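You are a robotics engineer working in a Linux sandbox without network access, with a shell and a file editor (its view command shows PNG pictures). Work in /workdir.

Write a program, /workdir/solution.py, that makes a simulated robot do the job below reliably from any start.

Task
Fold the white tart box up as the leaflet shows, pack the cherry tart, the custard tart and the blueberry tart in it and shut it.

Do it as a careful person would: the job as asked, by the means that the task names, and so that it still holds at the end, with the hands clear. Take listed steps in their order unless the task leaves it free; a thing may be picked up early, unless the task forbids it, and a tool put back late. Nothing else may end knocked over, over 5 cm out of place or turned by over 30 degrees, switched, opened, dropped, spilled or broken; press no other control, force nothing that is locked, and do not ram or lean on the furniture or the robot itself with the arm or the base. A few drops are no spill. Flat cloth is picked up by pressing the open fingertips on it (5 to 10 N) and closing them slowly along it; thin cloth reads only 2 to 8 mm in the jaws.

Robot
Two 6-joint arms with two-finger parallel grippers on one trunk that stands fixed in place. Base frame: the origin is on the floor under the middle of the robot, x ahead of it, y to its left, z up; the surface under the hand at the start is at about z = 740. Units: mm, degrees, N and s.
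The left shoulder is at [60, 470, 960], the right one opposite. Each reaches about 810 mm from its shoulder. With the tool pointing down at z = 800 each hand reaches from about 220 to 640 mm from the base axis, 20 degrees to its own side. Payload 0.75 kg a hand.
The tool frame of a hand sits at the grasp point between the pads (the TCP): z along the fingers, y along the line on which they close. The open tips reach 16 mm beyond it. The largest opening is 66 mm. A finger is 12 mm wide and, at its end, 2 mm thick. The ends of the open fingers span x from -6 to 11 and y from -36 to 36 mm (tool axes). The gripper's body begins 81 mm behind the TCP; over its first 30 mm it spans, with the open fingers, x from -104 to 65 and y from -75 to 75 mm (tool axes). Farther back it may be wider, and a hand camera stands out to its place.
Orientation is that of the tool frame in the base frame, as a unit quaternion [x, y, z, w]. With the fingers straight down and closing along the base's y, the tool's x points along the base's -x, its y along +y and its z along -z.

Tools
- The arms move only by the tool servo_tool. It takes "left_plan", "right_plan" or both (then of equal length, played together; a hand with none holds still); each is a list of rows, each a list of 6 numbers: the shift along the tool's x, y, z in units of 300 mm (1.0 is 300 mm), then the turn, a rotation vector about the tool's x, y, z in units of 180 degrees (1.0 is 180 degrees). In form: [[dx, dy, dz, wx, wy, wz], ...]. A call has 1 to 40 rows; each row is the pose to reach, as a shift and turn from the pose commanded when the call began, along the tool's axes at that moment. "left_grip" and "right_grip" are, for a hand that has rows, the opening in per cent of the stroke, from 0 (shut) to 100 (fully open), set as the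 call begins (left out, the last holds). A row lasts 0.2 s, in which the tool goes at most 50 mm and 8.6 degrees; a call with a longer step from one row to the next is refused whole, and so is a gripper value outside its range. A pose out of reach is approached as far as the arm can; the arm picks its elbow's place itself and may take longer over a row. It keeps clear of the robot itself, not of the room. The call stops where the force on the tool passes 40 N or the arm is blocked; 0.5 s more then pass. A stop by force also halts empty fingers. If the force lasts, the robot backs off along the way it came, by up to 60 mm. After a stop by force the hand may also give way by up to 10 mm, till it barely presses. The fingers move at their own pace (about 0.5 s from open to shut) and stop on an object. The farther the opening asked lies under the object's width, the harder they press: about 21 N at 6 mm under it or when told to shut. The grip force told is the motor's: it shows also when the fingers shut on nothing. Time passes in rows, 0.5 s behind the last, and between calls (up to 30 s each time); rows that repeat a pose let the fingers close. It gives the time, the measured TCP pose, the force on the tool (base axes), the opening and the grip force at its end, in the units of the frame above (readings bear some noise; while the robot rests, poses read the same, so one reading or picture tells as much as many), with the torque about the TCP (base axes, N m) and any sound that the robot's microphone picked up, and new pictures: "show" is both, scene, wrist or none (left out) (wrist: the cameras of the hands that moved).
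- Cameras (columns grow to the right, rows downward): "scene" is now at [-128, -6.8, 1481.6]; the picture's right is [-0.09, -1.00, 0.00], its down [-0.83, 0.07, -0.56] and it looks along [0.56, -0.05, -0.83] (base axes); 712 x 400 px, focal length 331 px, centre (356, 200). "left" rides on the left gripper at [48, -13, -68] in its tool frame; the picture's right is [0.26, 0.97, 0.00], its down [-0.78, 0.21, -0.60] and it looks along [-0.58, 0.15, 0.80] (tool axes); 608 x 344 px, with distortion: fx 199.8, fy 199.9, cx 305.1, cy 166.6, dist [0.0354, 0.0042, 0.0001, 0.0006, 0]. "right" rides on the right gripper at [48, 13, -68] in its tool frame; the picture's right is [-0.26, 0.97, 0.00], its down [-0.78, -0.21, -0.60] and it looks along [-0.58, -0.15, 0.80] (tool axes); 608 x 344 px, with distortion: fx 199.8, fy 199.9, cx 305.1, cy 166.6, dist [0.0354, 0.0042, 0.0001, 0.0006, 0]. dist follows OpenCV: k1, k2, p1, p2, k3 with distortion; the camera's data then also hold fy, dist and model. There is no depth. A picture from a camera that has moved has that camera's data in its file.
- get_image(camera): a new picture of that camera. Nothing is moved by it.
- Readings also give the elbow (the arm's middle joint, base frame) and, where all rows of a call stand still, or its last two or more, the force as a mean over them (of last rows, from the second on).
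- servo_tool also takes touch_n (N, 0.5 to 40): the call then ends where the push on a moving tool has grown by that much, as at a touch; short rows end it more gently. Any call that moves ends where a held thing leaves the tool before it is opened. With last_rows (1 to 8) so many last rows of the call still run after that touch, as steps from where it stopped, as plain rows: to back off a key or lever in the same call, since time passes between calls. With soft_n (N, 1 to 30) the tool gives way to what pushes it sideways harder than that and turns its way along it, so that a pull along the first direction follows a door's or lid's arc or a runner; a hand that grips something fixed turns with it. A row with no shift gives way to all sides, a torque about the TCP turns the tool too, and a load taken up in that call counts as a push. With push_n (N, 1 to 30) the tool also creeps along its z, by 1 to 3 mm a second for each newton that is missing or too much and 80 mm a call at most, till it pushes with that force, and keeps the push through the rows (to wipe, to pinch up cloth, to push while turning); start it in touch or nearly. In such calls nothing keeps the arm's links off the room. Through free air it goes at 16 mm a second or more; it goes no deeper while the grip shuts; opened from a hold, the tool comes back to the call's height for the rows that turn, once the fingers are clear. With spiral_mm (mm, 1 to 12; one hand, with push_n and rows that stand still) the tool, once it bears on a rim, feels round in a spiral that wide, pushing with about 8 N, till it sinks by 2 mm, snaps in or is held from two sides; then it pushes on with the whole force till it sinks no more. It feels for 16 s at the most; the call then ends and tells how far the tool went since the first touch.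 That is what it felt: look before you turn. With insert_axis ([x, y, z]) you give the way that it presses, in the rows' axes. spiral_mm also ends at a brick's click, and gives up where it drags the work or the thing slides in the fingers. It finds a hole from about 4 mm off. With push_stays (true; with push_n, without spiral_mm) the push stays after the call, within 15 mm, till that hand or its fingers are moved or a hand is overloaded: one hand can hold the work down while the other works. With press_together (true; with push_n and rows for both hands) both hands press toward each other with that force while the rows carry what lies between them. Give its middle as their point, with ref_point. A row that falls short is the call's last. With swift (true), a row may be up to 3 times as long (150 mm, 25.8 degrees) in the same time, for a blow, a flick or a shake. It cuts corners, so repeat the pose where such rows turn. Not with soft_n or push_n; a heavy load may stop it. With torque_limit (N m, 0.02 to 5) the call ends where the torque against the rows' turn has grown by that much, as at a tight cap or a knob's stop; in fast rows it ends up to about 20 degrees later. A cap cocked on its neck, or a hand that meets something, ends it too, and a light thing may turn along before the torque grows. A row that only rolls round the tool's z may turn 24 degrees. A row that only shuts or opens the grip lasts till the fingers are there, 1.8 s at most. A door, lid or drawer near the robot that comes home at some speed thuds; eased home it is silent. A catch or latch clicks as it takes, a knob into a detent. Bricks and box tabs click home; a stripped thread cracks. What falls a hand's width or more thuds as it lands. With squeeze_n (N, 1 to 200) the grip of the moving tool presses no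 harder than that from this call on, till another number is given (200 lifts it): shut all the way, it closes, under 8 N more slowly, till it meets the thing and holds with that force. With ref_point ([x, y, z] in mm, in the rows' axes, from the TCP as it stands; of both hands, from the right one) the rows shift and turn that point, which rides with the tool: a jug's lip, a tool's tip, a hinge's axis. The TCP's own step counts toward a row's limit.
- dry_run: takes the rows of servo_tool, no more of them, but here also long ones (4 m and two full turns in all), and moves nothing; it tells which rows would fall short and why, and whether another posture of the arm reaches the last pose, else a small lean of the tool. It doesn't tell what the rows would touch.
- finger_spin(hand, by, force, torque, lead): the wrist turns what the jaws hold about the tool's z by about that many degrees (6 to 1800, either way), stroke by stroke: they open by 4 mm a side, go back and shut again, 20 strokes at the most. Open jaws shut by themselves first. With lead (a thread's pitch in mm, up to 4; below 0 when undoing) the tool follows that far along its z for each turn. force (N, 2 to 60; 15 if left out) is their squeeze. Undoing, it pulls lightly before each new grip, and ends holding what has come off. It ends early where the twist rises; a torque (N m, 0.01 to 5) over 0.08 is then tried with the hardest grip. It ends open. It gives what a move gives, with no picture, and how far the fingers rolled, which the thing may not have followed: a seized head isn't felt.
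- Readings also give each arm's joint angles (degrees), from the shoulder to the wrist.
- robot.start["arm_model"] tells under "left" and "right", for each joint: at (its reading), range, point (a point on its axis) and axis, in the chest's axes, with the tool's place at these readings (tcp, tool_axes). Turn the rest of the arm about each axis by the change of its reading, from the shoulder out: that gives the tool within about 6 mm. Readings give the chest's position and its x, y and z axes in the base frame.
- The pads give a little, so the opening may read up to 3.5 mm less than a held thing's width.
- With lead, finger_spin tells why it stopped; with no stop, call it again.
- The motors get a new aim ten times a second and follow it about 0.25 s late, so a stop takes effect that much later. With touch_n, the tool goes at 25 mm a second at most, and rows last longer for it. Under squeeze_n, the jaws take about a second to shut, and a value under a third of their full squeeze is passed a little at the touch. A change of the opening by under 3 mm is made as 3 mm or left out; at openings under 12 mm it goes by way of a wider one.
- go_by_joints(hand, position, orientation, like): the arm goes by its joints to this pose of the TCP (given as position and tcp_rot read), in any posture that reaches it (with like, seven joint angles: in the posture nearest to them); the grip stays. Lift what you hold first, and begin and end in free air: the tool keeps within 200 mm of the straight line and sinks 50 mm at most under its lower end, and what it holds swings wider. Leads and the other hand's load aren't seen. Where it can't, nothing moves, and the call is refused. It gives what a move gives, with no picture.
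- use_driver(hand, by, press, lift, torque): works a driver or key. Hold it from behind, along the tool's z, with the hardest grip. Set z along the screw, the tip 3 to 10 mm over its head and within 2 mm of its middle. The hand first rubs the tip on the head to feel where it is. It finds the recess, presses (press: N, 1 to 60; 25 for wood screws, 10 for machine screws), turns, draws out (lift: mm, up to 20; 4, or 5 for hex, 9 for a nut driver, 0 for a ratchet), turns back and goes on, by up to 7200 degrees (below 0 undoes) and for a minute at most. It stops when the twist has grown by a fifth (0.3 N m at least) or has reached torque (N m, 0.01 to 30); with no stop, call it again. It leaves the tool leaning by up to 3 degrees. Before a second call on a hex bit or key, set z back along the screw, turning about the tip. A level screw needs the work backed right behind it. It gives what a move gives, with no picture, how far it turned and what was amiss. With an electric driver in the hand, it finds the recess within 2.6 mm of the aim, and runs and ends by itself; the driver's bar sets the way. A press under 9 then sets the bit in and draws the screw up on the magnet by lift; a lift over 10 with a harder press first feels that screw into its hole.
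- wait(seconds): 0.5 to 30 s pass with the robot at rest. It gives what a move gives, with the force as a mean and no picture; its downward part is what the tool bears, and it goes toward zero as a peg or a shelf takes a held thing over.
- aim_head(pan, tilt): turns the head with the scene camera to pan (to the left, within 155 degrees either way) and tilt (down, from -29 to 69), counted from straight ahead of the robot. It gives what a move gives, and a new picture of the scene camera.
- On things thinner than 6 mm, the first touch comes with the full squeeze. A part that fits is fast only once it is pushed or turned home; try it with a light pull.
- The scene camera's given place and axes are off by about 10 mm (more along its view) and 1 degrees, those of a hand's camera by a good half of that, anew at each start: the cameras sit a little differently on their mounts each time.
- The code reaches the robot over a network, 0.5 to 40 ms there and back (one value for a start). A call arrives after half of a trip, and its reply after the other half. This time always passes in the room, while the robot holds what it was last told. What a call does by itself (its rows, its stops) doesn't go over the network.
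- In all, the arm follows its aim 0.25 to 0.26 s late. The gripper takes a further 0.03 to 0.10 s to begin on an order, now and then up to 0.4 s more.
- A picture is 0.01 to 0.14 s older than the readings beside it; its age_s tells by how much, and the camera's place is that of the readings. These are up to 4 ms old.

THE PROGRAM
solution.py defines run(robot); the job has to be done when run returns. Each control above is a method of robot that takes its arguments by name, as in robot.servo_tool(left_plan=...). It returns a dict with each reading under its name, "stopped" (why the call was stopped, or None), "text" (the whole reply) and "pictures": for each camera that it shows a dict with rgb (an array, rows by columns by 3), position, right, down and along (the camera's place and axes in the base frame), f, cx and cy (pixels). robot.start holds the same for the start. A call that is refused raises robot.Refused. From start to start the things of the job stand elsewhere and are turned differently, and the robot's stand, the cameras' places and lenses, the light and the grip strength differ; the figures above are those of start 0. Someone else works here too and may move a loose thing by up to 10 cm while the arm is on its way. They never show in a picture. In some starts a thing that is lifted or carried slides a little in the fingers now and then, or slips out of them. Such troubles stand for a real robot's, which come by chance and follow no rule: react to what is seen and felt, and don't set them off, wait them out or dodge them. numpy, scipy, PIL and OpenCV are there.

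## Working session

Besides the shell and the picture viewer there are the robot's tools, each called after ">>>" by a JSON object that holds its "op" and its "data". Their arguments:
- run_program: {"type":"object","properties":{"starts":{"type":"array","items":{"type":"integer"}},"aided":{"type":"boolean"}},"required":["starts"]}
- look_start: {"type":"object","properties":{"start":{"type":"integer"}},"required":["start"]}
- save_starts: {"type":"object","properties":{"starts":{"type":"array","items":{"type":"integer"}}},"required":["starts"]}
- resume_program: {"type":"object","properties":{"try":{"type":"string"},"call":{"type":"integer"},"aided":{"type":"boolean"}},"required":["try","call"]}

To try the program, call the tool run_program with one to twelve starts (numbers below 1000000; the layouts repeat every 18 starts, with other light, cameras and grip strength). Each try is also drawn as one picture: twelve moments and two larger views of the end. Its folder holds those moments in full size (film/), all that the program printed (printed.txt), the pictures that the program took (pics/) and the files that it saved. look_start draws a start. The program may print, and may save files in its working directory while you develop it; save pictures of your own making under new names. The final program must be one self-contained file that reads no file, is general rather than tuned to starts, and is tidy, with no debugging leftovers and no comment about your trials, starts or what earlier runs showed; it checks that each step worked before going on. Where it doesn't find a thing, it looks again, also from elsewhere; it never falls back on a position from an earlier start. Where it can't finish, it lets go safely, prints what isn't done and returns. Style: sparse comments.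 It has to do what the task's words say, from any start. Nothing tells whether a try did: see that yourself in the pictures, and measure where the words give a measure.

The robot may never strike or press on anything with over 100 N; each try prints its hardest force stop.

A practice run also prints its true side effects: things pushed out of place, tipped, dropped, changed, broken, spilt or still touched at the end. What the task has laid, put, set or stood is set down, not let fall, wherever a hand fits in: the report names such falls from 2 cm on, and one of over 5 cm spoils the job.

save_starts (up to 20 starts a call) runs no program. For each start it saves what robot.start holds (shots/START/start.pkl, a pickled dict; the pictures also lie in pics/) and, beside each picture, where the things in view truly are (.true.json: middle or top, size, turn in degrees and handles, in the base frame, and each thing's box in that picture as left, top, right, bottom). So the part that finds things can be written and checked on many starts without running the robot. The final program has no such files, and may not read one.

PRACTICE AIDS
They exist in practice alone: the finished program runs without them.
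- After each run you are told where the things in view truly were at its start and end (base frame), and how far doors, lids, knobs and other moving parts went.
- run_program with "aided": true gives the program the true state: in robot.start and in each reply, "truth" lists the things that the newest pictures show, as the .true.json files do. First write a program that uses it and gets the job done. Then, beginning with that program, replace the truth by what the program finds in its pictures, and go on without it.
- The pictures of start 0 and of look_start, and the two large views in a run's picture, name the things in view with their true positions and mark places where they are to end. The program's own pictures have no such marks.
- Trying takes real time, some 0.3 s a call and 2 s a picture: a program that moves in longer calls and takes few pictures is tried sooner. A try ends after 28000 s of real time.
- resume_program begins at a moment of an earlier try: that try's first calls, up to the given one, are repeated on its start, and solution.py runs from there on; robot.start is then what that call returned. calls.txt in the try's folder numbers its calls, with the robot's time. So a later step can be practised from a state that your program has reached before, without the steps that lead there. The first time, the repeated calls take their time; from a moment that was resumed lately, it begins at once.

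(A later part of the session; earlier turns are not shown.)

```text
truly, at the start (base frame, mm): white tart box middle [437.0, 5.0, 741.0], turned -9.0 degrees; cherry tart middle [396.0, -294.0, 751.0], turned 25.0 degrees; white tart box inside top [437.0, 6.0, 743.0], turned -9.0 degrees; custard tart middle [588.0, -271.0, 751.0], turned 115.0 degrees; blueberry tart middle [295.0, -316.0, 751.0], turned 10.0 degrees; white tart box left side middle [327.0, 21.0, 741.0], turned to -0.0 degrees (shut 90.0, open 0.0); white tart box left front ear middle [310.0, -92.0, 741.0], turned to -0.0 degrees (shut 90.0, open 0.0); white tart box front wall middle [419.0, -110.0, 741.0], turned to -0.0 degrees (shut 90.0, open 0.0); white tart box left back ear middle [345.0, 135.0, 741.0], turned to 0.0 degrees (shut 90.0, open 0.0); white tart box wall top middle [415.0, -139.0, 741.0], turned to -0.0 degrees (shut 90.0, open 0.0); white tart box back wall middle [454.0, 119.0, 741.0], turned to -0.0 degrees (shut 90.0, open 0.0); white tart box inner wall middle [410.0, -168.0, 741.0], turned to -0.0 degrees (shut 90.0, open 0.0); white tart box right side middle [546.0, -12.0, 741.0], turned to -0.0 degrees (shut 90.0, open 0.0); white tart box right front ear middle [529.0, -126.0, 741.0], turned to -0.0 degrees (shut 90.0, open 0.0); white tart box right back ear middle [563.0, 102.0, 741.0], turned to 0.0 degrees (shut 90.0, open 0.0); white tart box left lid wing middle [372.0, 247.0, 741.0], turned to 0.0 degrees (shut 90.0, open 0.0)
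truly, at the end (base frame, mm): white tart box middle [434.0, -29.0, 741.0], turned 7.0 degrees; white tart box inside top [434.0, -27.0, 743.0], turned 7.0 degrees; white tart box wall top middle [445.0, -114.0, 795.0], turned to 80.7 degrees (shut 90.0, open 0.0); white tart box front wall middle [445.0, -117.0, 768.0], turned to 89.5 degrees (shut 90.0, open 0.0); white tart box inner wall middle [444.0, -110.0, 769.0], turned to 98.4 degrees (shut 90.0, open 0.0); white tart box back wall middle [424.0, 61.0, 768.0], turned to 87.8 degrees (shut 90.0, open 0.0); white tart box left side middle [351.0, -39.0, 768.0], turned to 90.0 degrees (shut 90.0, open 0.0)
truly, parts that move: white tart box left side turns from 90 (shut) to 0 (open) degrees: -0 at the start, -0 to 156.8 on the way, 90 at the end; white tart box left front ear turns from 90 (shut) to 0 (open) degrees: -0 at the start, -65.1 to 149.7 on the way, 89.6 at the end; white tart box front wall turns from 90 (shut) to 0 (open) degrees: -0 at the start, -0.1 to 90.5 on the way, 89.5 at the end; white tart box left back ear turns from 90 (shut) to 0 (open) degrees: 0 at the start, -65 to 150.2 on the way, 90 at the end; white tart box wall top turns from 90 (shut) to 0 (open) degrees: -0 at the start, -0 to 97.6 on the way, 80.7 at the end; white tart box back wall turns from 90 (shut) to 0 (open) degrees: -0 at the start, -1 to 90.5 on the way, 87.8 at the end; white tart box inner wall turns from 90 (shut) to 0 (open) degrees: -0 at the start, -0 to 109.9 on the way, 98.4 at the end; white tart box right side turns from 90 (shut) to 0 (open) degrees: -0 at the start, -0 to 157.8 on the way, 91.1 at the end
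87
== 519 fold the near back ear t1153
  slide 526 to (435 -15 -76)
# 556 (429 -12 -76) err [ 1.2 -1.6 -0.5] sh0.76
# 568 (430 -11 -76) nbe=87 err [ 0.2 -1.8 -0.5] sh0.80 SAW nbe=79/87
== 575 fold the far wing t1295
# 578 (430 -11 -76) err [ 0.6 -0.9 -0.4] sh0.71 SAW nbe=80/87
  NOTE 592 stopped in row 5 (left hand): the held thing left the tool
# 603 (422 -14 -75) fw=20 err [ 1.6 -1.6 -0.4] sh0.66 SAW nbe=81/87
# 607 (422 -14 -75) err [ 1.1 -0.6 -0.5] sh0.71 SAW nbe=82/87
# 630 (418 -17 -73) fw=41 err [ 1.  -0.9 -0.3] sh0.67 SAW nbe=83/87
# 656 (418 -18 -73) fw=94 err [ 1.1 -2.4 -0.4] sh0.78 SAW fw=90/94
== 657 fold the near wing t1452
  slide 660 to (435 -15 -82)
# 699 (430 -13 -83) nw=34 err [ 1.4 -1.6 -0.3] sh0.89
# 725 (427 -12 -83) nw=92 err [ 0.8 -2.2 -0.3] sh0.75 SAW nw=101/92
== 726 fold the flap t1563
# 729 (427 -12 -83) err [ 1.5 -2.3 -0.2] sh0.92 SAW nw=100/92
# 754 (435 -22 -82) fla=37 err [ 1.4 -2.3 -0.3] sh0.89 SAW nw=99/92
# 758 (435 -22 -82) err [ 1.4 -2.3 -0.4] sh0.90 SAW nw=99/92
# 779 (435 -23 -82) fla=62 err [ 1.5 -2.3 -0.1] sh0.87 SAW nw=99/92
== 782 raise the back wall t1632
# 785 (435 -23 -82) err [ 0.5 -2.7 -0.1] sh0.88 SAW nw=99/92
# 794 (436 -23 -82) err [ 1.2 -1.5 -0.3] sh0.76 SAW nw=99/92
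# 807 (437 -22 -82) bac=17 err [ 1.3 -2.1  0. ] sh0.73 SAW nw=98/90
# 811 (437 -22 -83) err [ 0.8 -1.5 -0.2] sh0.67 SAW nw=97/90
# 824 (437 -22 -83) bac=38 err [ 0.2 -0.7 -0.4] sh0.80
== 831 pack t1751
  carry 836 cherry right [ 358. -293.] -> [407.  12.] slants [16, 16]
# 856 (436 -24 -83) err [ 0.2 -2.4 -0.6] sh0.90 SAW nw=97/90
  carry 860 custard right [ 589. -274.] -> [414. -62.] slants [8, 8]
# 880 (435 -24 -83) err [ 0.9 -2.7 -0.4] sh0.88 SAW nw=97/90
  carry 884 blueberry right [ 296. -316.] -> [464. -24.] slants [8, 8]
# 904 (435 -24 -83) err [ 0.6 -2.5 -0.7] sh0.89 SAW nw=97/90
== 905 shut the lid t1853
# 908 (435 -24 -83) err [ 0.4 -2.4 -0.5] sh0.85 SAW nw=97/90
# 917 (436 -24 -83) err [ 0.2 -2.6 -0.5] sh0.68 SAW nw=97/90
# 925 (435 -27 -83) lid=52 fla=62 err [ 1.3 -1.3 -0.2] sh0.63 SAW nw=97/90
    928 tipped d(-1 -1 0.3) fla=62 nw=90 fw=94 l F[-1.  1.  0.] m[-2.  4.  4.] w54/0 r F[1. 0. 0.] m[ 1. -1.  5.] w40/0
    938 tucked d(-1 -1 0.0) nw=90 fw=94 l F[-1.  0.  0.] m[0. 1. 5.] w54/0 r F[-2.  1.  0.] m[-2. -2. -0.] w57/0
# 939 (435 -27 -83) lid=86 fla=91 err [ 0.6 -1.7 -0.2] sh0.64 SAW nw=97/90
# 953 (434 -29 -83) bac=88 lid=86 fla=85 nw=90 fw=94 err [ 0.2 -2.7 -0.8] sh0.93
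The box is folded, packed and shut.
calls 953 real 1991

start 77: the program ran to its end; ended at 1515 s after 903 calls; force stops 1, the hardest at 40 N; side effects: none; picture: runs/079_start77/film.png
truly, at the start (base frame, mm): white tart box middle [316.0, 259.0, 741.0], turned 33.0 degrees; cherry tart middle [455.0, -103.0, 751.0], turned -141.0 degrees; white tart box inside top [315.0, 260.0, 743.0], turned 33.0 degrees; custard tart middle [569.0, 186.0, 751.0], turned -167.0 degrees; blueberry tart middle [546.0, 27.0, 751.0], turned 23.0 degrees; white tart box front wall middle [379.0, 162.0, 741.0], turned to -0.0 degrees (shut 90.0, open 0.0); white tart box right side middle [408.0, 319.0, 741.0], turned to -0.0 degrees (shut 90.0, open 0.0); white tart box wall top middle [395.0, 137.0, 741.0], turned to -0.0 degrees (shut 90.0, open 0.0); white tart box left side middle [223.0, 198.0, 741.0], turned to -0.0 degrees (shut 90.0, open 0.0); white tart box right front ear middle [471.0, 223.0, 741.0], turned to -0.0 degrees (shut 90.0, open 0.0); white tart box inner wall middle [412.0, 112.0, 741.0], turned to -0.0 degrees (shut 90.0, open 0.0); white tart box left front ear middle [286.0, 102.0, 741.0], turned to -0.0 degrees (shut 90.0, open 0.0); white tart box back wall middle [252.0, 356.0, 741.0], turned to -0.0 degrees (shut 90.0, open 0.0); white tart box right back ear middle [345.0, 415.0, 741.0], turned to 0.0 degrees (shut 90.0, open 0.0); leaflet middle [605.0, 429.0, 873.0], turned -46.0 degrees; white tart box lid middle [192.0, 448.0, 741.0], turned to 0.0 degrees (shut 90.0, open 0.0)
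truly, at the end (base frame, mm): white tart box middle [425.0, -19.0, 741.0], turned 14.0 degrees; leaflet middle [605.0, 429.0, 873.0], turned -46.0 degrees; white tart box wall top middle [446.0, -103.0, 795.0], turned to 85.7 degrees (shut 90.0, open 0.0); white tart box front wall middle [446.0, -106.0, 768.0], turned to 89.5 degrees (shut 90.0, open 0.0); white tart box inner wall middle [445.0, -99.0, 769.0], turned to 93.5 degrees (shut 90.0, open 0.0); white tart box back wall middle [404.0, 69.0, 768.0], turned to 87.8 degrees (shut 90.0, open 0.0); white tart box left side middle [344.0, -39.0, 768.0], turned to 89.7 degrees (shut 90.0, open 0.0)
truly, parts that move: white tart box front wall turns from 90 (shut) to 0 (open) degrees: -0 at the start, -0.1 to 90.7 on the way, 89.5 at the end; white tart box right side turns from 90 (shut) to 0 (open) degrees: -0 at the start, -0 to 157.2 on the way, 90.4 at the end; white tart box wall top turns from 90 (shut) to 0 (open) degrees: -0 at the start, -0 to 97.7 on the way, 85.7 at the end; white tart box left side turns from 90 (shut) to 0 (open) degrees: -0 at the start, -0 to 157.9 on the way, 89.7 at the end; white tart box right front ear turns from 90 (shut) to 0 (open) degrees: -0 at the start, -65.9 to 149.2 on the way, 89.6 at the end; white tart box inner wall turns from 90 (shut) to 0 (open) degrees: -0 at the start, -0.2 to 110.1 on the way, 93.5 at the end; white tart box left front ear turns from 90 (shut) to 0 (open) degrees: -0 at the start, -68.6 to 150.6 on the way, 89.6 at the end; white tart box back wall turns from 90 (shut) to 0 (open) degrees: -0 at the start, -1.2 to 90.5 on the way, 87.8 at the end
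0.2] sh0.58
# 606 (373 -29 -81) fw=87 err [ 8.8  1.1 -0.1] sh0.50 SAW fw=94/87
== 607 fold the near wing t1337
  tarts off 610 {'cu': array([ 4., -1.]), 'bl': array([ 8., -4.]), 'ch': array([8., 3.])}
  slide 610 to (435 -15 -82)
  NOTE 640 stopped in row 2 (left hand): the held thing left the tool
# 648 (425 -18 -83) nw=30 err [7.9 0.9 0.2] sh0.88
# 673 (423 -18 -83) nw=92 err [7.5 0.9 0.2] sh0.71 SAW nw=97/92
== 674 fold the flap t1458
# 677 (423 -18 -83) err [8.3 0.6 0.2] sh0.83 SAW nw=96/92
  NOTE 694 stopped in row 2 (left hand): the held thing left the tool
# 702 (425 -25 -83) fla=32 err [8.6 0.7 0.1] sh0.80
# 726 (426 -26 -83) fla=61 err [8.4 0.7 0.2] sh0.84
== 729 raise the back wall t1533
  tarts off 730 {'cu': array([ 4., -1.]), 'bl': array([ 8., -4.]), 'ch': array([8., 3.])}
  slide 730 to (435 -15 -76)
# 767 (427 -16 -77) bac=16 err [8.1 1.4 0.5] sh0.78
# 784 (427 -16 -76) bac=38 err [ 7.4  3.  -0. ] sh0.65
== 791 pack t1656
  tarts off 792 {'cu': array([ 4., -1.]), 'bl': array([ 8., -4.]), 'ch': array([8., 3.])}
  carry 796 cherry right [ 589. -192.] -> [400.  18.] slants [16, 16]
# 815 (427 -16 -77) err [ 7.3  1.6 -0.1] sh0.76 SAW nw=95/90
  tarts off 816 {'cu': array([ 4., -1.]), 'bl': array([ 8., -4.]), 'ch': array([7., 2.])}
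  carry 819 custard left [580. 186.] -> [416. -52.] slants [24, 24]
# 838 (427 -16 -77) err [ 7.6  1.4 -0.1] sh0.75 SAW nw=96/90
  tarts off 839 {'bl': array([ 8., -4.]), 'ch': array([7., 1.]), 'cu': array([10., -3.])}
  carry 842 blueberry left [564.  78.] -> [461.  -9.] slants [33, 33]
# 856 (427 -16 -77) err [ 7.2  1.3 -0.1] sh0.79 SAW nw=96/90
  tarts off 857 {'ch': array([7., 1.]), 'cu': array([10., -3.]), 'bl': array([13.,  3.])}
== 857 shut the lid t1763
# 860 (427 -16 -77) err [ 8.   0.8 -0.2] sh0.76 SAW nw=96/90
# 866 (427 -16 -77) err [7.2 0.8 0.2] sh0.58 SAW nw=97/90
# 874 (426 -19 -77) lid=54 fla=60 err [7.3 1.2 0.1] sh0.63 SAW top=81/86 SAW inn=98/94 SAW nw=96/90
    877 tipped d(0 -8 -0.0) top=86 inn=94 bac=90 lid=54 nw=90 fw=89 l F[-1.  0.  0.] m[-2.  5.  1.] w54/0 r F[ 0. -2.  0.] m[ 0. -1. -0.] w40/0
    888 tucked d(-2 -7 0.8) top=86 inn=94 nw=90 fw=88 l F[-0.  1.  0.] m[1. 1. 3.] w54/0 r F[-1. -1. -0.] m[-3. -0.  3.] w56/0
# 889 (426 -17 -76) lid=86 fla=92 err [ 8.5  0.4 -0.3] sh0.55 SAW top=81/86 SAW inn=98/94 SAW nw=96/90
# 903 (425 -19 -76) bac=88 lid=86 fla=85 nw=90 fw=88 err [ 8.8  0.9 -0.3] sh0.79 SAW top=81/86 SAW inn=98/94 SAW bac=83/88
The box is folded, packed and shut.
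calls 903 real 1877

start 78: the program ran to its end; ended at 1482 s after 886 calls; force stops 0; side effects: none; picture: runs/079_start78/film.png
truly, at the start (base frame, mm): white tart box middle [398.0, 47.0, 741.0], turned 12.0 degrees; cherry tart middle [324.0, -234.0, 751.0], turned 120.0 degrees; white tart box inside top [398.0, 49.0, 743.0], turned 12.0 degrees; custard tart middle [427.0, -218.0, 751.0], turned 20.0 degrees; blueberry tart middle [676.0, -257.0, 751.0], turned 104.0 degrees; white tart box left side middle [290.0, 24.0, 741.0], turned to -0.0 degrees (shut 90.0, open 0.0); white tart box back wall middle [374.0, 160.0, 741.0], turned to -0.0 degrees (shut 90.0, open 0.0); white tart box front wall middle [423.0, -66.0, 741.0], turned to -0.0 degrees (shut 90.0, open 0.0); white tart box left back ear middle [266.0, 136.0, 741.0], turned to 0.0 degrees (shut 90.0, open 0.0); white tart box left front ear middle [314.0, -89.0, 741.0], turned to -0.0 degrees (shut 90.0, open 0.0); white tart box wall top middle [429.0, -95.0, 741.0], turned to -0.0 degrees (shut 90.0, open 0.0); white tart box right side middle [507.0, 70.0, 741.0], turned to -0.0 degrees (shut 90.0, open 0.0); white tart box inner wall middle [435.0, -124.0, 741.0], turned to -0.0 degrees (shut 90.0, open 0.0); white tart box right back ear middle [482.0, 183.0, 741.0], turned to 0.0 degrees (shut 90.0, open 0.0); white tart box right front ear middle [531.0, -42.0, 741.0], turned to -0.0 degrees (shut 90.0, open 0.0); white tart box lid middle [351.0, 268.0, 741.0], turned to -0.0 degrees (shut 90.0, open 0.0)
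truly, at the end (base frame, mm): white tart box middle [435.0, -24.0, 741.0], turned 7.0 degrees; white tart box wall top middle [446.0, -110.0, 795.0], turned to 87.0 degrees (shut 90.0, open 0.0); white tart box front wall middle [446.0, -113.0, 768.0], turned to 89.5 degrees (shut 90.0, open 0.0); white tart box inner wall middle [445.0, -106.0, 769.0], turned to 92.2 degrees (shut 90.0, open 0.0); white tart box back wall middle [423.0, 65.0, 768.0], turned to 87.8 degrees (shut 90.0, open 0.0); white tart box left side middle [352.0, -35.0, 768.0], turned to 90.1 degrees (shut 90.0, open 0.0)
truly, parts that move: white tart box left side turns from 90 (shut) to 0 (open) degrees: -0 at the start, -0 to 156.2 on the way, 90.1 at the end; white tart box back wall turns from 90 (shut) to 0 (open) degrees: -0 at the start, -1.8 to 90.5 on the way, 87.8 at the end; white tart box front wall turns from 90 (shut) to 0 (open) degrees: -0 at the start, -0.1 to 90.5 on the way, 89.5 at the end; white tart box left back ear turns from 90 (shut) to 0 (open) degrees: 0 at the start, -63.1 to 149.8 on the way, 90.1 at the end; white tart box left front ear turns from 90 (shut) to 0 (open) degrees: -0 at the start, -63.2 to 149.4 on the way, 89.6 at the end; white tart box wall top turns from 90 (shut) to 0 (open) degrees: -0 at the start, -0 to 97.6 on the way, 87 at the end; white tart box right side turns from 90 (shut) to 0 (open) degrees: -0 at the start, -0 to 158.4 on the way, 89.9 at the end; white tart box inner wall turns from 90 (shut) to 0 (open) degrees: -0 at the start, -0.2 to 99.1 on the way, 92.2 at the end
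 339 cherry right [ 326. -236.] -> [ 295. -240.] slants [8, 8]
  slide 356 to (395 -30 -82)
# 381 (398 -29 -82) err [-0.3  0.3  0.4] sh0.82
# 393 (399 -30 -82) ffe=87 err [-0.4 -1.   0.4] sh0.90
== 394 fold the near front ear t815
# 408 (399 -30 -82) nfe=87 err [-0.2 -1.3  0.2] sh0.86
== 414 lock the front wall t888
# 417 (398 -28 -82) err [-2.  -0.3  0.2] sh0.88
  NOTE 453 stopped in row 3 (right hand): the held thing left the tool
  NOTE 458 heard: click, click stopped in row 5 (right hand): the held thing left the tool
# 465 (401 -28 -81) fro=90 top=81 inn=98 ns=90 nfe=90 fs=90 ffe=90 err [-1.3 -1.7  0.3] sh0.84
== 471 fold the far back ear t1037
# 483 (400 -27 -82) err [-1.  -0.2  0.6] sh0.67
# 495 (401 -27 -82) fbe=87 err [-1.4 -0.7  0.5] sh0.85
== 496 fold the near back ear t1106
# 509 (401 -27 -82) nbe=87 err [-1.7 -0.1  0.1] sh0.73
== 516 fold the far wing t1181
# 544 (399 -27 -81) fw=18 err [-1.  -0.6  0.4] sh0.71
# 571 (394 -28 -80) fw=50 err [-1.1 -0.5  0.4] sh0.70
# 596 (393 -28 -80) fw=94 err [-0.5 -0.7  0.3] sh0.66
== 597 fold the near wing t1335
  slide 600 to (435 -15 -82)
# 638 (436 -15 -82) nw=28 err [-0.9  0.1  0.2] sh0.91
# 661 (434 -16 -83) nw=91 err [-1.3 -0.7  0.4] sh0.74
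== 662 fold the flap t1454
  NOTE 683 stopped in row 2 (left hand): the held thing left the tool
# 691 (434 -22 -82) fla=23 err [-0.5 -0.3  0.2] sh0.90
# 717 (435 -22 -82) fla=62 err [-0.9 -0.1  0.3] sh0.87
== 720 raise the back wall t1539
# 732 (435 -22 -82) err [-1.1 -0.3  0.4] sh0.67 SAW nw=96/91
# 743 (436 -21 -82) bac=18 err [-0.8 -0.5  0.5] sh0.65 SAW nw=95/89
# 760 (436 -21 -82) bac=38 err [-2.1  0.   0.3] sh0.68
== 767 pack t1639
  carry 771 cherry right [ 297. -240.] -> [403.  13.] slants [16, 16]
  carry 793 custard right [ 366. -290.] -> [412. -58.] slants [8, 8]
  carry 816 blueberry right [ 678. -254.] -> [460. -20.] slants [24, 24]
== 837 shut the lid t1742
# 855 (435 -24 -83) lid=55 fla=62 err [-0.7 -0.2  0.5] sh0.69 SAW top=81/87 SAW inn=98/92
    858 tipped d(-0 1 -0.5) top=87 inn=92 fw=94 l F[-2. -0.  1.] m[-3.  5.  2.] w54/0 r F[-0. -1.  0.] m[-1. -2.  2.] w40/0
    871 tucked d(0 1 -0.5) top=87 inn=92 fw=94 l F[-1. -0.  0.] m[-0.  2.  3.] w54/0 r F[-1.  1.  1.] m[-2.  0.  1.] w56/0
# 872 (435 -24 -83) lid=85 fla=92 err [-1.8 -1.3  0.5] sh0.66 SAW top=81/87 SAW inn=98/92
# 886 (435 -24 -83) bac=88 lid=85 fla=85 nw=89 fw=94 err [-1.4 -1.1  0.2] sh0.85 SAW top=81/87 SAW inn=98/92 SAW bac=84/88
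The box is folded, packed and shut.
calls 886 real 1858

start 79: the program ran to its end; ended at 1640 s after 991 calls; force stops 1, the hardest at 40 N; side effects: none; picture: runs/079_start79/film.png
truly, at the start (base frame, mm): white tart box middle [409.0, 273.0, 741.0], turned 44.0 degrees; cherry tart middle [339.0, -10.0, 751.0], turned -8.0 degrees; white tart box inside top [408.0, 275.0, 743.0], turned 44.0 degrees; custard tart middle [513.0, -42.0, 751.0], turned 33.0 degrees; blueberry tart middle [605.0, 80.0, 751.0], turned 79.0 degrees; leaflet middle [591.0, 480.0, 873.0], turned -38.0 degrees; white tart box right side middle [488.0, 351.0, 741.0], turned to -0.0 degrees (shut 90.0, open 0.0); white tart box right back ear middle [408.0, 433.0, 741.0], turned to 0.0 degrees (shut 90.0, open 0.0); white tart box left front ear middle [411.0, 114.0, 741.0], turned to -0.0 degrees (shut 90.0, open 0.0); white tart box back wall middle [328.0, 356.0, 741.0], turned to -0.0 degrees (shut 90.0, open 0.0); white tart box right front ear middle [569.0, 269.0, 741.0], turned to -0.0 degrees (shut 90.0, open 0.0); white tart box right lid wing middle [320.0, 508.0, 741.0], turned to 0.0 degrees (shut 90.0, open 0.0); white tart box left side middle [330.0, 196.0, 741.0], turned to -0.0 degrees (shut 90.0, open 0.0); white tart box front wall middle [491.0, 191.0, 741.0], turned to -0.0 degrees (shut 90.0, open 0.0); white tart box lid middle [251.0, 435.0, 741.0], turned to 0.0 degrees (shut 90.0, open 0.0); white tart box wall top middle [511.0, 169.0, 741.0], turned to -0.0 degrees (shut 90.0, open 0.0)
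truly, at the end (base frame, mm): white tart box middle [433.0, -29.0, 741.0], turned 6.0 degrees; leaflet middle [591.0, 480.0, 873.0], turned -38.0 degrees; white tart box wall top middle [442.0, -114.0, 795.0], turned to 80.6 degrees (shut 90.0, open 0.0); white tart box front wall middle [442.0, -118.0, 768.0], turned to 89.6 degrees (shut 90.0, open 0.0); white tart box inner wall middle [441.0, -111.0, 769.0], turned to 98.5 degrees (shut 90.0, open 0.0); white tart box back wall middle [423.0, 60.0, 768.0], turned to 88.1 degrees (shut 90.0, open 0.0); white tart box left side middle [349.0, -38.0, 768.0], turned to 89.6 degrees (shut 90.0, open 0.0)
truly, parts that move: white tart box right side turns from 90 (shut) to 0 (open) degrees: -0 at the start, -0 to 158 on the way, 91 at the end; white tart box right back ear turns from 90 (shut) to 0 (open) degrees: 0 at the start, -69 to 150 on the way, 87.4 at the end; white tart box left front ear turns from 90 (shut) to 0 (open) degrees: -0 at the start, -65.6 to 149.8 on the way, 89.6 at the end; white tart box back wall turns from 90 (shut) to 0 (open) degrees: -0 at the start, -0.8 to 90.5 on the way, 88.1 at the end; white tart box right front ear turns from 90 (shut) to 0 (open) degrees: -0 at the start, -69 to 149.1 on the way, 89.6 at the end; white tart box right lid wing turns from 90 (shut) to 0 (open) degrees: 0 at the start, 0 to 152.9 on the way, 90 at the end; white tart box left side turns from 90 (shut) to 0 (open) degrees: -0 at the start, -0 to 157 on the way, 89.6 at the end; white tart box front wall turns from 90 (shut) to 0 (open) degrees: -0 at the start, -0.1 to 90.5 on the way, 89.6 at the end
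 home t1240
  NOTE 588 heard: click, click
== 593 fold the far back ear t1258
# 604 (390 -30 -83) err [1.3 2.2 0.2] sh0.65
# 616 (390 -29 -83) fbe=87 err [ 0.8  2.3 -0.1] sh0.84
== 617 fold the near back ear t1333
# 632 (391 -29 -83) nbe=87 err [-0.   2.3 -0.1] sh0.65
== 639 fold the far wing t1417
  NOTE 657 stopped in row 2 (left hand): the held thing left the tool
# 665 (381 -29 -82) fw=22 err [1.  2.1 0.3] sh0.62
# 694 (379 -28 -82) fw=90 err [0.9 1.8 0.1] sh0.58
== 695 fold the near wing t1523
  slide 698 to (435 -15 -82)
  NOTE 735 stopped in row 2 (left hand): the held thing left the tool
# 743 (433 -19 -83) nw=32 err [ 0.7  2.  -0.2] sh0.89
# 769 (432 -19 -84) nw=91 err [1.  1.5 0. ] sh0.79 SAW nw=96/91
== 770 fold the flap t1625
# 796 (434 -26 -84) fla=34 err [0.9 1.3 0.1] sh0.88
# 821 (434 -27 -84) fla=61 err [0.7 1.7 0.1] sh0.88
== 824 raise the back wall t1706
# 836 (434 -26 -83) err [ 0.3  2.3 -0. ] sh0.73 SAW nw=97/91
# 847 (435 -26 -84) bac=17 err [0.8 2.1 0.2] sh0.77 SAW nw=97/90
# 851 (435 -26 -84) err [-0.2  2.8  0.1] sh0.69 SAW nw=96/90
# 864 (435 -26 -84) bac=38 err [-0.5  2.4  0. ] sh0.80 SAW nw=95/90
== 871 pack t1807
  carry 875 cherry right [ 545. -255.] -> [404.  11.] slants [16, 16]
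# 894 (434 -27 -84) err [-0.7  1.4 -0.5] sh0.88 SAW nw=95/90
  tarts off 895 {'cu': array([4., 2.]), 'bl': array([2., 4.]), 'ch': array([-1.,  5.])}
  carry 898 custard right [ 590. -192.] -> [411. -60.] slants [8, 8]
# 918 (434 -27 -84) err [-0.3  1.3 -0.6] sh0.87 SAW nw=95/90
  tarts off 919 {'bl': array([2., 4.]), 'ch': array([-1.,  5.]), 'cu': array([1., 3.])}
  carry 922 blueberry left [628. 235.] -> [462. -23.] slants [24, 24]
# 942 (434 -27 -84) err [-0.2  1.2 -0.6] sh0.88 SAW nw=95/90
  tarts off 943 {'ch': array([-0.,  5.]), 'cu': array([1., 3.]), 'bl': array([5., 4.])}
== 943 shut the lid t1926
# 946 (434 -27 -84) err [ 1.   1.  -0.2] sh0.73 SAW nw=95/90
# 953 (434 -27 -84) err [ 0.1  0.7 -0.2] sh0.60 SAW nw=95/90
# 961 (433 -29 -84) lid=54 fla=61 err [0.8 2.4 0.3] sh0.67 SAW nw=96/90
    964 tipped d(2 -1 -0.3) bac=90 lid=54 nw=90 fw=90 fbe=87 l F[-0.  1.  0.] m[-3.  6.  2.] w54/0 r F[ 0. -0.  0.] m[ 1. -3. -1.] w40/0
    976 tucked d(1 -1 -0.1) nw=90 fw=90 fbe=87 l F[1. 1. 0.] m[-1.  2.  3.] w54/0 r F[-0.  1.  1.] m[-2. -0.  1.] w56/0
# 977 (433 -28 -84) lid=84 fla=93 err [1.  1.2 0.3] sh0.52 SAW nw=96/90
# 991 (433 -29 -84) bac=88 lid=84 fla=86 nw=90 fw=90 err [ 0.4  1.2 -0.5] sh0.87
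The box is folded, packed and shut.
calls 991 real 2072

start 80: the program ran to its end; ended at 1737 s after 1054 calls; force stops 4, the hardest at 40 N; side effects: none; picture: runs/079_start80/film.png
truly, at the start (base frame, mm): white tart box middle [397.0, 5.0, 741.0], turned -4.0 degrees; cherry tart middle [278.0, -252.0, 751.0], turned 103.0 degrees; white tart box inside top [397.0, 6.0, 743.0], turned -4.0 degrees; custard tart middle [487.0, -296.0, 751.0], turned 114.0 degrees; blueberry tart middle [589.0, -265.0, 751.0], turned 117.0 degrees; white tart box left side middle [286.0, 12.0, 741.0], turned to -0.0 degrees (shut 90.0, open 0.0); white tart box left front ear middle [279.0, -103.0, 741.0], turned to -0.0 degrees (shut 90.0, open 0.0); white tart box left back ear middle [294.0, 127.0, 741.0], turned to 0.0 degrees (shut 90.0, open 0.0); white tart box front wall middle [389.0, -111.0, 741.0], turned to -0.0 degrees (shut 90.0, open 0.0); white tart box back wall middle [404.0, 120.0, 741.0], turned to -0.0 degrees (shut 90.0, open 0.0); white tart box wall top middle [387.0, -141.0, 741.0], turned to -0.0 degrees (shut 90.0, open 0.0); white tart box inner wall middle [385.0, -170.0, 741.0], turned to -0.0 degrees (shut 90.0, open 0.0); white tart box right side middle [507.0, -3.0, 741.0], turned to -0.0 degrees (shut 90.0, open 0.0); white tart box left lid wing middle [312.0, 240.0, 741.0], turned to 0.0 degrees (shut 90.0, open 0.0); white tart box right front ear middle [499.0, -118.0, 741.0], turned to -0.0 degrees (shut 90.0, open 0.0); white tart box right back ear middle [514.0, 112.0, 741.0], turned to 0.0 degrees (shut 90.0, open 0.0)
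truly, at the end (base frame, mm): white tart box middle [434.0, -28.0, 741.0], turned 6.0 degrees; white tart box wall top middle [444.0, -114.0, 795.0], turned to 81.1 degrees (shut 90.0, open 0.0); white tart box front wall middle [444.0, -117.0, 768.0], turned to 89.5 degrees (shut 90.0, open 0.0); white tart box inner wall middle [444.0, -110.0, 769.0], turned to 98.1 degrees (shut 90.0, open 0.0); white tart box back wall middle [424.0, 61.0, 768.0], turned to 87.8 degrees (shut 90.0, open 0.0); white tart box left side middle [351.0, -38.0, 768.0], turned to 91.0 degrees (shut 90.0, open 0.0)
truly, parts that move: white tart box left side turns from 90 (shut) to 0 (open) degrees: -0 at the start, -0 to 157.8 on the way, 91 at the end; white tart box left front ear turns from 90 (shut) to 0 (open) degrees: -0 at the start, -68.3 to 150.3 on the way, 89.6 at the end; white tart box left back ear turns from 90 (shut) to 0 (open) degrees: 0 at the start, -68.2 to 150.2 on the way, 90 at the end; white tart box front wall turns from 90 (shut) to 0 (open) degrees: -0 at the start, -0.1 to 90.6 on the way, 89.5 at the end; white tart box back wall turns from 90 (shut) to 0 (open) degrees: -0 at the start, -1 to 90.5 on the way, 87.8 at the end; white tart box wall top turns from 90 (shut) to 0 (open) degrees: -0 at the start, -0.4 to 97.7 on the way, 81.1 at the end; white tart box inner wall turns from 90 (shut) to 0 (open) degrees: -0 at the start, -0 to 109.6 on the way, 98.1 at the end; white tart box right side turns from 90 (shut) to 0 (open) degrees: -0 at the start, -0 to 157.4 on the way, 90.4 at the end
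t hand): the held thing left the tool
# 613 (398 -26 -82) fro=90 top=77 inn=102 ns=90 nfe=90 fs=91 ffe=90 err [-3.6  0.9 -0.1] sh0.88 SAW top=82/77
== 619 press the tabs home t1294
  NOTE 626 heard: click, click
== 631 fold the far back ear t1311
# 653 (397 -23 -82) fbe=87 err [-3.5  1.1 -0.2] sh0.90
== 654 fold the near back ear t1383
# 667 (397 -23 -82) nbe=87 err [-2.9  0.6 -0.1] sh0.77 SAW nbe=80/87
== 674 fold the far wing t1451
# 677 (397 -23 -82) err [-3.4  1.5 -0.1] sh0.74 SAW nbe=81/87
  NOTE 691 stopped in row 5 (left hand): the held thing left the tool
# 702 (387 -23 -81) fw=17 err [-3.   0.5  0. ] sh0.73
# 729 (382 -23 -81) fw=45 err [-2.9  0.6 -0. ] sh0.71
# 754 (382 -23 -80) fw=94 err [-2.8  0.7 -0.5] sh0.69
== 755 fold the near wing t1582
  slide 758 to (435 -15 -82)
# 802 (437 -19 -83) nw=30 err [-3.   0.9 -0.2] sh0.91
# 828 (435 -18 -83) nw=90 err [-2.9  0.6 -0.1] sh0.74 SAW nw=96/90
== 829 fold the flap t1702
# 832 (435 -18 -83) err [-2.5  0.5 -0.1] sh0.93 SAW nw=95/90
  NOTE 850 stopped in row 2 (left hand): the held thing left the tool
# 858 (435 -24 -83) fla=36 err [-3.   0.3  0.1] sh0.92 SAW nw=95/90
# 862 (435 -24 -83) err [-3.2  0.4  0. ] sh0.93 SAW nw=95/90
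# 883 (435 -25 -83) fla=62 err [-2.7  0.6 -0.2] sh0.91 SAW nw=94/90
== 886 raise the back wall t1773
# 889 (435 -25 -83) err [-3.4  0.3 -0. ] sh0.91 SAW nw=94/90
# 908 (436 -24 -83) bac=18 err [-3.3  1.4 -0.2] sh0.72
# 925 (436 -24 -83) bac=38 err [-3.7  1.6 -0.3] sh0.66
== 932 pack t1889
  carry 936 cherry right [ 272. -250.] -> [402.  13.] slants [16, 16]
  tarts off 956 {'bl': array([-2.,  1.]), 'cu': array([-3.,  2.]), 'ch': array([-5.,  4.])}
  carry 959 custard right [ 513. -281.] -> [407. -60.] slants [8, 8]
  tarts off 980 {'bl': array([-2.,  1.]), 'ch': array([-4.,  4.]), 'cu': array([-4.,  3.])}
  carry 983 blueberry right [ 586. -264.] -> [457. -23.] slants [8, 8]
  tarts off 1004 {'ch': array([-4.,  4.]), 'cu': array([-4.,  3.]), 'bl': array([-1.,  3.])}
== 1004 shut the lid t2008
# 1023 (433 -27 -84) lid=58 fla=62 err [-3.7  2.  -0.4] sh0.63
    1026 tipped d(2 3 0.4) nw=89 fw=94 l F[-1.  1.  0.] m[-2.  5.  1.] w53/0 r F[ 0.  1. -0.] m[-1. -1.  0.] w40/0
    1039 tucked d(3 5 0.4) nw=89 fw=94 l F[-0.  0.  0.] m[-1.  4.  2.] w54/0 r F[-3.  2. -0.] m[-1.  0.  0.] w56/0
# 1040 (434 -28 -84) lid=85 fla=93 err [-3.2  0.9 -0.2] sh0.59
# 1054 (434 -28 -84) bac=88 lid=85 fla=85 nw=89 fw=94 err [-3.8  0.3 -0.4] sh0.91
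The box is folded, packed and shut.
calls 1054 real 2151

start 81: the program ran to its end; ended at 1594 s after 957 calls; force stops 1, the hardest at 40 N; side effects: none; picture: runs/079_start81/film.png
truly, at the start (base frame, mm): white tart box middle [331.0, 216.0, 741.0], turned 52.0 degrees; cherry tart middle [510.0, -100.0, 751.0], turned 136.0 degrees; white tart box inside top [330.0, 217.0, 743.0], turned 52.0 degrees; custard tart middle [456.0, -14.0, 751.0], turned 125.0 degrees; blueberry tart middle [616.0, 189.0, 751.0], turned -122.0 degrees; white tart box left front ear middle [354.0, 58.0, 741.0], turned to -0.0 degrees (shut 90.0, open 0.0); white tart box right side middle [399.0, 303.0, 741.0], turned to -0.0 degrees (shut 90.0, open 0.0); white tart box front wall middle [422.0, 145.0, 741.0], turned to -0.0 degrees (shut 90.0, open 0.0); white tart box wall top middle [446.0, 127.0, 741.0], turned to -0.0 degrees (shut 90.0, open 0.0); white tart box right front ear middle [490.0, 233.0, 741.0], turned to -0.0 degrees (shut 90.0, open 0.0); white tart box left side middle [263.0, 128.0, 741.0], turned to -0.0 degrees (shut 90.0, open 0.0); white tart box back wall middle [239.0, 287.0, 741.0], turned to -0.0 degrees (shut 90.0, open 0.0); white tart box inner wall middle [469.0, 109.0, 741.0], turned to -0.0 degrees (shut 90.0, open 0.0); white tart box right back ear middle [308.0, 374.0, 741.0], turned to 0.0 degrees (shut 90.0, open 0.0); white tart box lid middle [152.0, 355.0, 741.0], turned to 0.0 degrees (shut 90.0, open 0.0); leaflet middle [509.0, 516.0, 873.0], turned -46.0 degrees
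truly, at the end (base frame, mm): leaflet middle [509.0, 516.0, 873.0], turned -46.0 degrees; white tart box wall top middle [447.0, -108.0, 795.0], turned to 80.6 degrees (shut 90.0, open 0.0); white tart box front wall middle [448.0, -112.0, 768.0], turned to 89.5 degrees (shut 90.0, open 0.0); white tart box inner wall middle [447.0, -105.0, 769.0], turned to 98.6 degrees (shut 90.0, open 0.0); white tart box back wall middle [411.0, 64.0, 768.0], turned to 88.8 degrees (shut 90.0, open 0.0)
truly, parts that move: white tart box left front ear turns from 90 (shut) to 0 (open) degrees: -0 at the start, -66.8 to 149.9 on the way, 89.6 at the end; white tart box right side turns from 90 (shut) to 0 (open) degrees: -0 at the start, -0 to 158.1 on the way, 90.6 at the end; white tart box front wall turns from 90 (shut) to 0 (open) degrees: -0 at the start, -0.1 to 90.5 on the way, 89.5 at the end; white tart box wall top turns from 90 (shut) to 0 (open) degrees: -0 at the start, -0 to 97.5 on the way, 80.6 at the end; white tart box right front ear turns from 90 (shut) to 0 (open) degrees: -0 at the start, -69.4 to 150.6 on the way, 89.6 at the end; white tart box left side turns from 90 (shut) to 0 (open) degrees: -0 at the start, -0 to 157.5 on the way, 89.6 at the end; white tart box back wall turns from 90 (shut) to 0 (open) degrees: -0 at the start, -1 to 90.5 on the way, 88.8 at the end; white tart box inner wall turns from 90 (shut) to 0 (open) degrees: -0 at the start, -0 to 109.6 on the way, 98.6 at the end
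 (390 -35 -83) fbe=87 err [4.9 6.2 0.6] sh0.80
== 510 fold the near back ear t1107
# 522 (389 -33 -83) nbe=87 err [4.2 6.4 0.6] sh0.63
== 529 fold the far wing t1180
# 556 (388 -34 -83) fw=0 err [4.9 6.7 0.9] sh0.63
# 582 (387 -34 -82) fw=8 err [4.9 6.6 0.8] sh0.64
# 609 (381 -35 -81) fw=40 err [5.4 6.8 1. ] sh0.64
# 631 (381 -34 -81) fw=94 err [5.2 6.3 0.7] sh0.60
== 632 fold the near wing t1365
  tarts off 635 {'bl': array([2., 8.]), 'ch': array([8., 9.]), 'cu': array([4., 5.])}
  slide 635 to (435 0 -82)
# 670 (428 -8 -83) nw=1 err [4.3 6.9 0.6] sh0.93
# 696 (428 -7 -83) nw=28 err [3.8 7.7 0.7] sh0.68
# 722 (425 -7 -83) nw=91 err [4.1 6.3 0.8] sh0.74 SAW nw=96/91
== 723 fold the flap t1532
# 726 (425 -7 -83) err [4.6 6.  0.9] sh0.94 SAW nw=95/91
  NOTE 744 stopped in row 2 (left hand): the held thing left the tool
# 752 (429 -16 -83) fla=35 err [4.7 6.7 0.9] sh0.93 SAW nw=95/91
# 756 (429 -16 -83) err [4.5 6.4 0.9] sh0.93 SAW nw=95/91
# 775 (429 -15 -83) fla=62 err [5.2 6.4 1.1] sh0.91 SAW nw=95/91
== 778 raise the back wall t1598
  tarts off 779 {'bl': array([2., 8.]), 'ch': array([8., 9.]), 'cu': array([4., 5.])}
  slide 779 to (435 -15 -76)
# 782 (429 -15 -83) err [5.3 6.1 1. ] sh0.86 SAW nw=95/91
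# 805 (431 -22 -77) err [4.7 7.3 1.1] sh0.75 SAW nw=98/91
# 816 (432 -21 -78) bac=17 err [4.9 7.  1.3] sh0.76 SAW nw=98/90
# 831 (432 -21 -78) bac=38 err [3.  7.2 0.6] sh0.73
== 838 pack t1731
  tarts off 839 {'bl': array([2., 8.]), 'ch': array([8., 9.]), 'cu': array([4., 5.])}
  carry 843 cherry right [ 592. -192.] -> [401.  18.] slants [16, 16]
  tarts off 862 {'bl': array([2., 8.]), 'cu': array([4., 5.]), 'ch': array([4., 5.])}
  carry 865 custard left [578. 107.] -> [415. -53.] slants [24, 24]
  tarts off 886 {'bl': array([2., 8.]), 'ch': array([5., 5.]), 'cu': array([6., 3.])}
  carry 889 blueberry left [622. 198.] -> [461. -11.] slants [24, 24]
  tarts off 910 {'ch': array([5., 5.]), 'cu': array([8., 3.]), 'bl': array([8., 8.])}
== 910 shut the lid t1831
# 929 (430 -23 -78) lid=57 fla=62 err [4.8 6.9 1. ] sh0.74
    932 tipped d(6 -6 -1.0) nw=90 fw=94 l F[0. 0. 0.] m[-2.  6.  2.] w54/0 r F[ 0. -1. -1.] m[ 0. -1. -0.] w40/0
    942 tucked d(6 -6 -1.1) lid=83 fla=94 nw=90 fw=94 l F[-0.  1.  0.] m[1. 2. 2.] w54/0 r F[-1.  3.  1.] m[-2.  1.  2.] w56/1
# 943 (430 -24 -78) lid=83 fla=94 err [4.8 6.8 1. ] sh0.61
# 957 (429 -24 -78) bac=89 lid=83 fla=86 nw=90 fw=94 err [4.7 5.7 0.8] sh0.88 SAW bac=84/89
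The box is folded, packed and shut.
calls 957 real 1965

start 82: the program ran to its end; ended at 1504 s after 903 calls; force stops 0; side effects: none; picture: runs/079_start82/film.png
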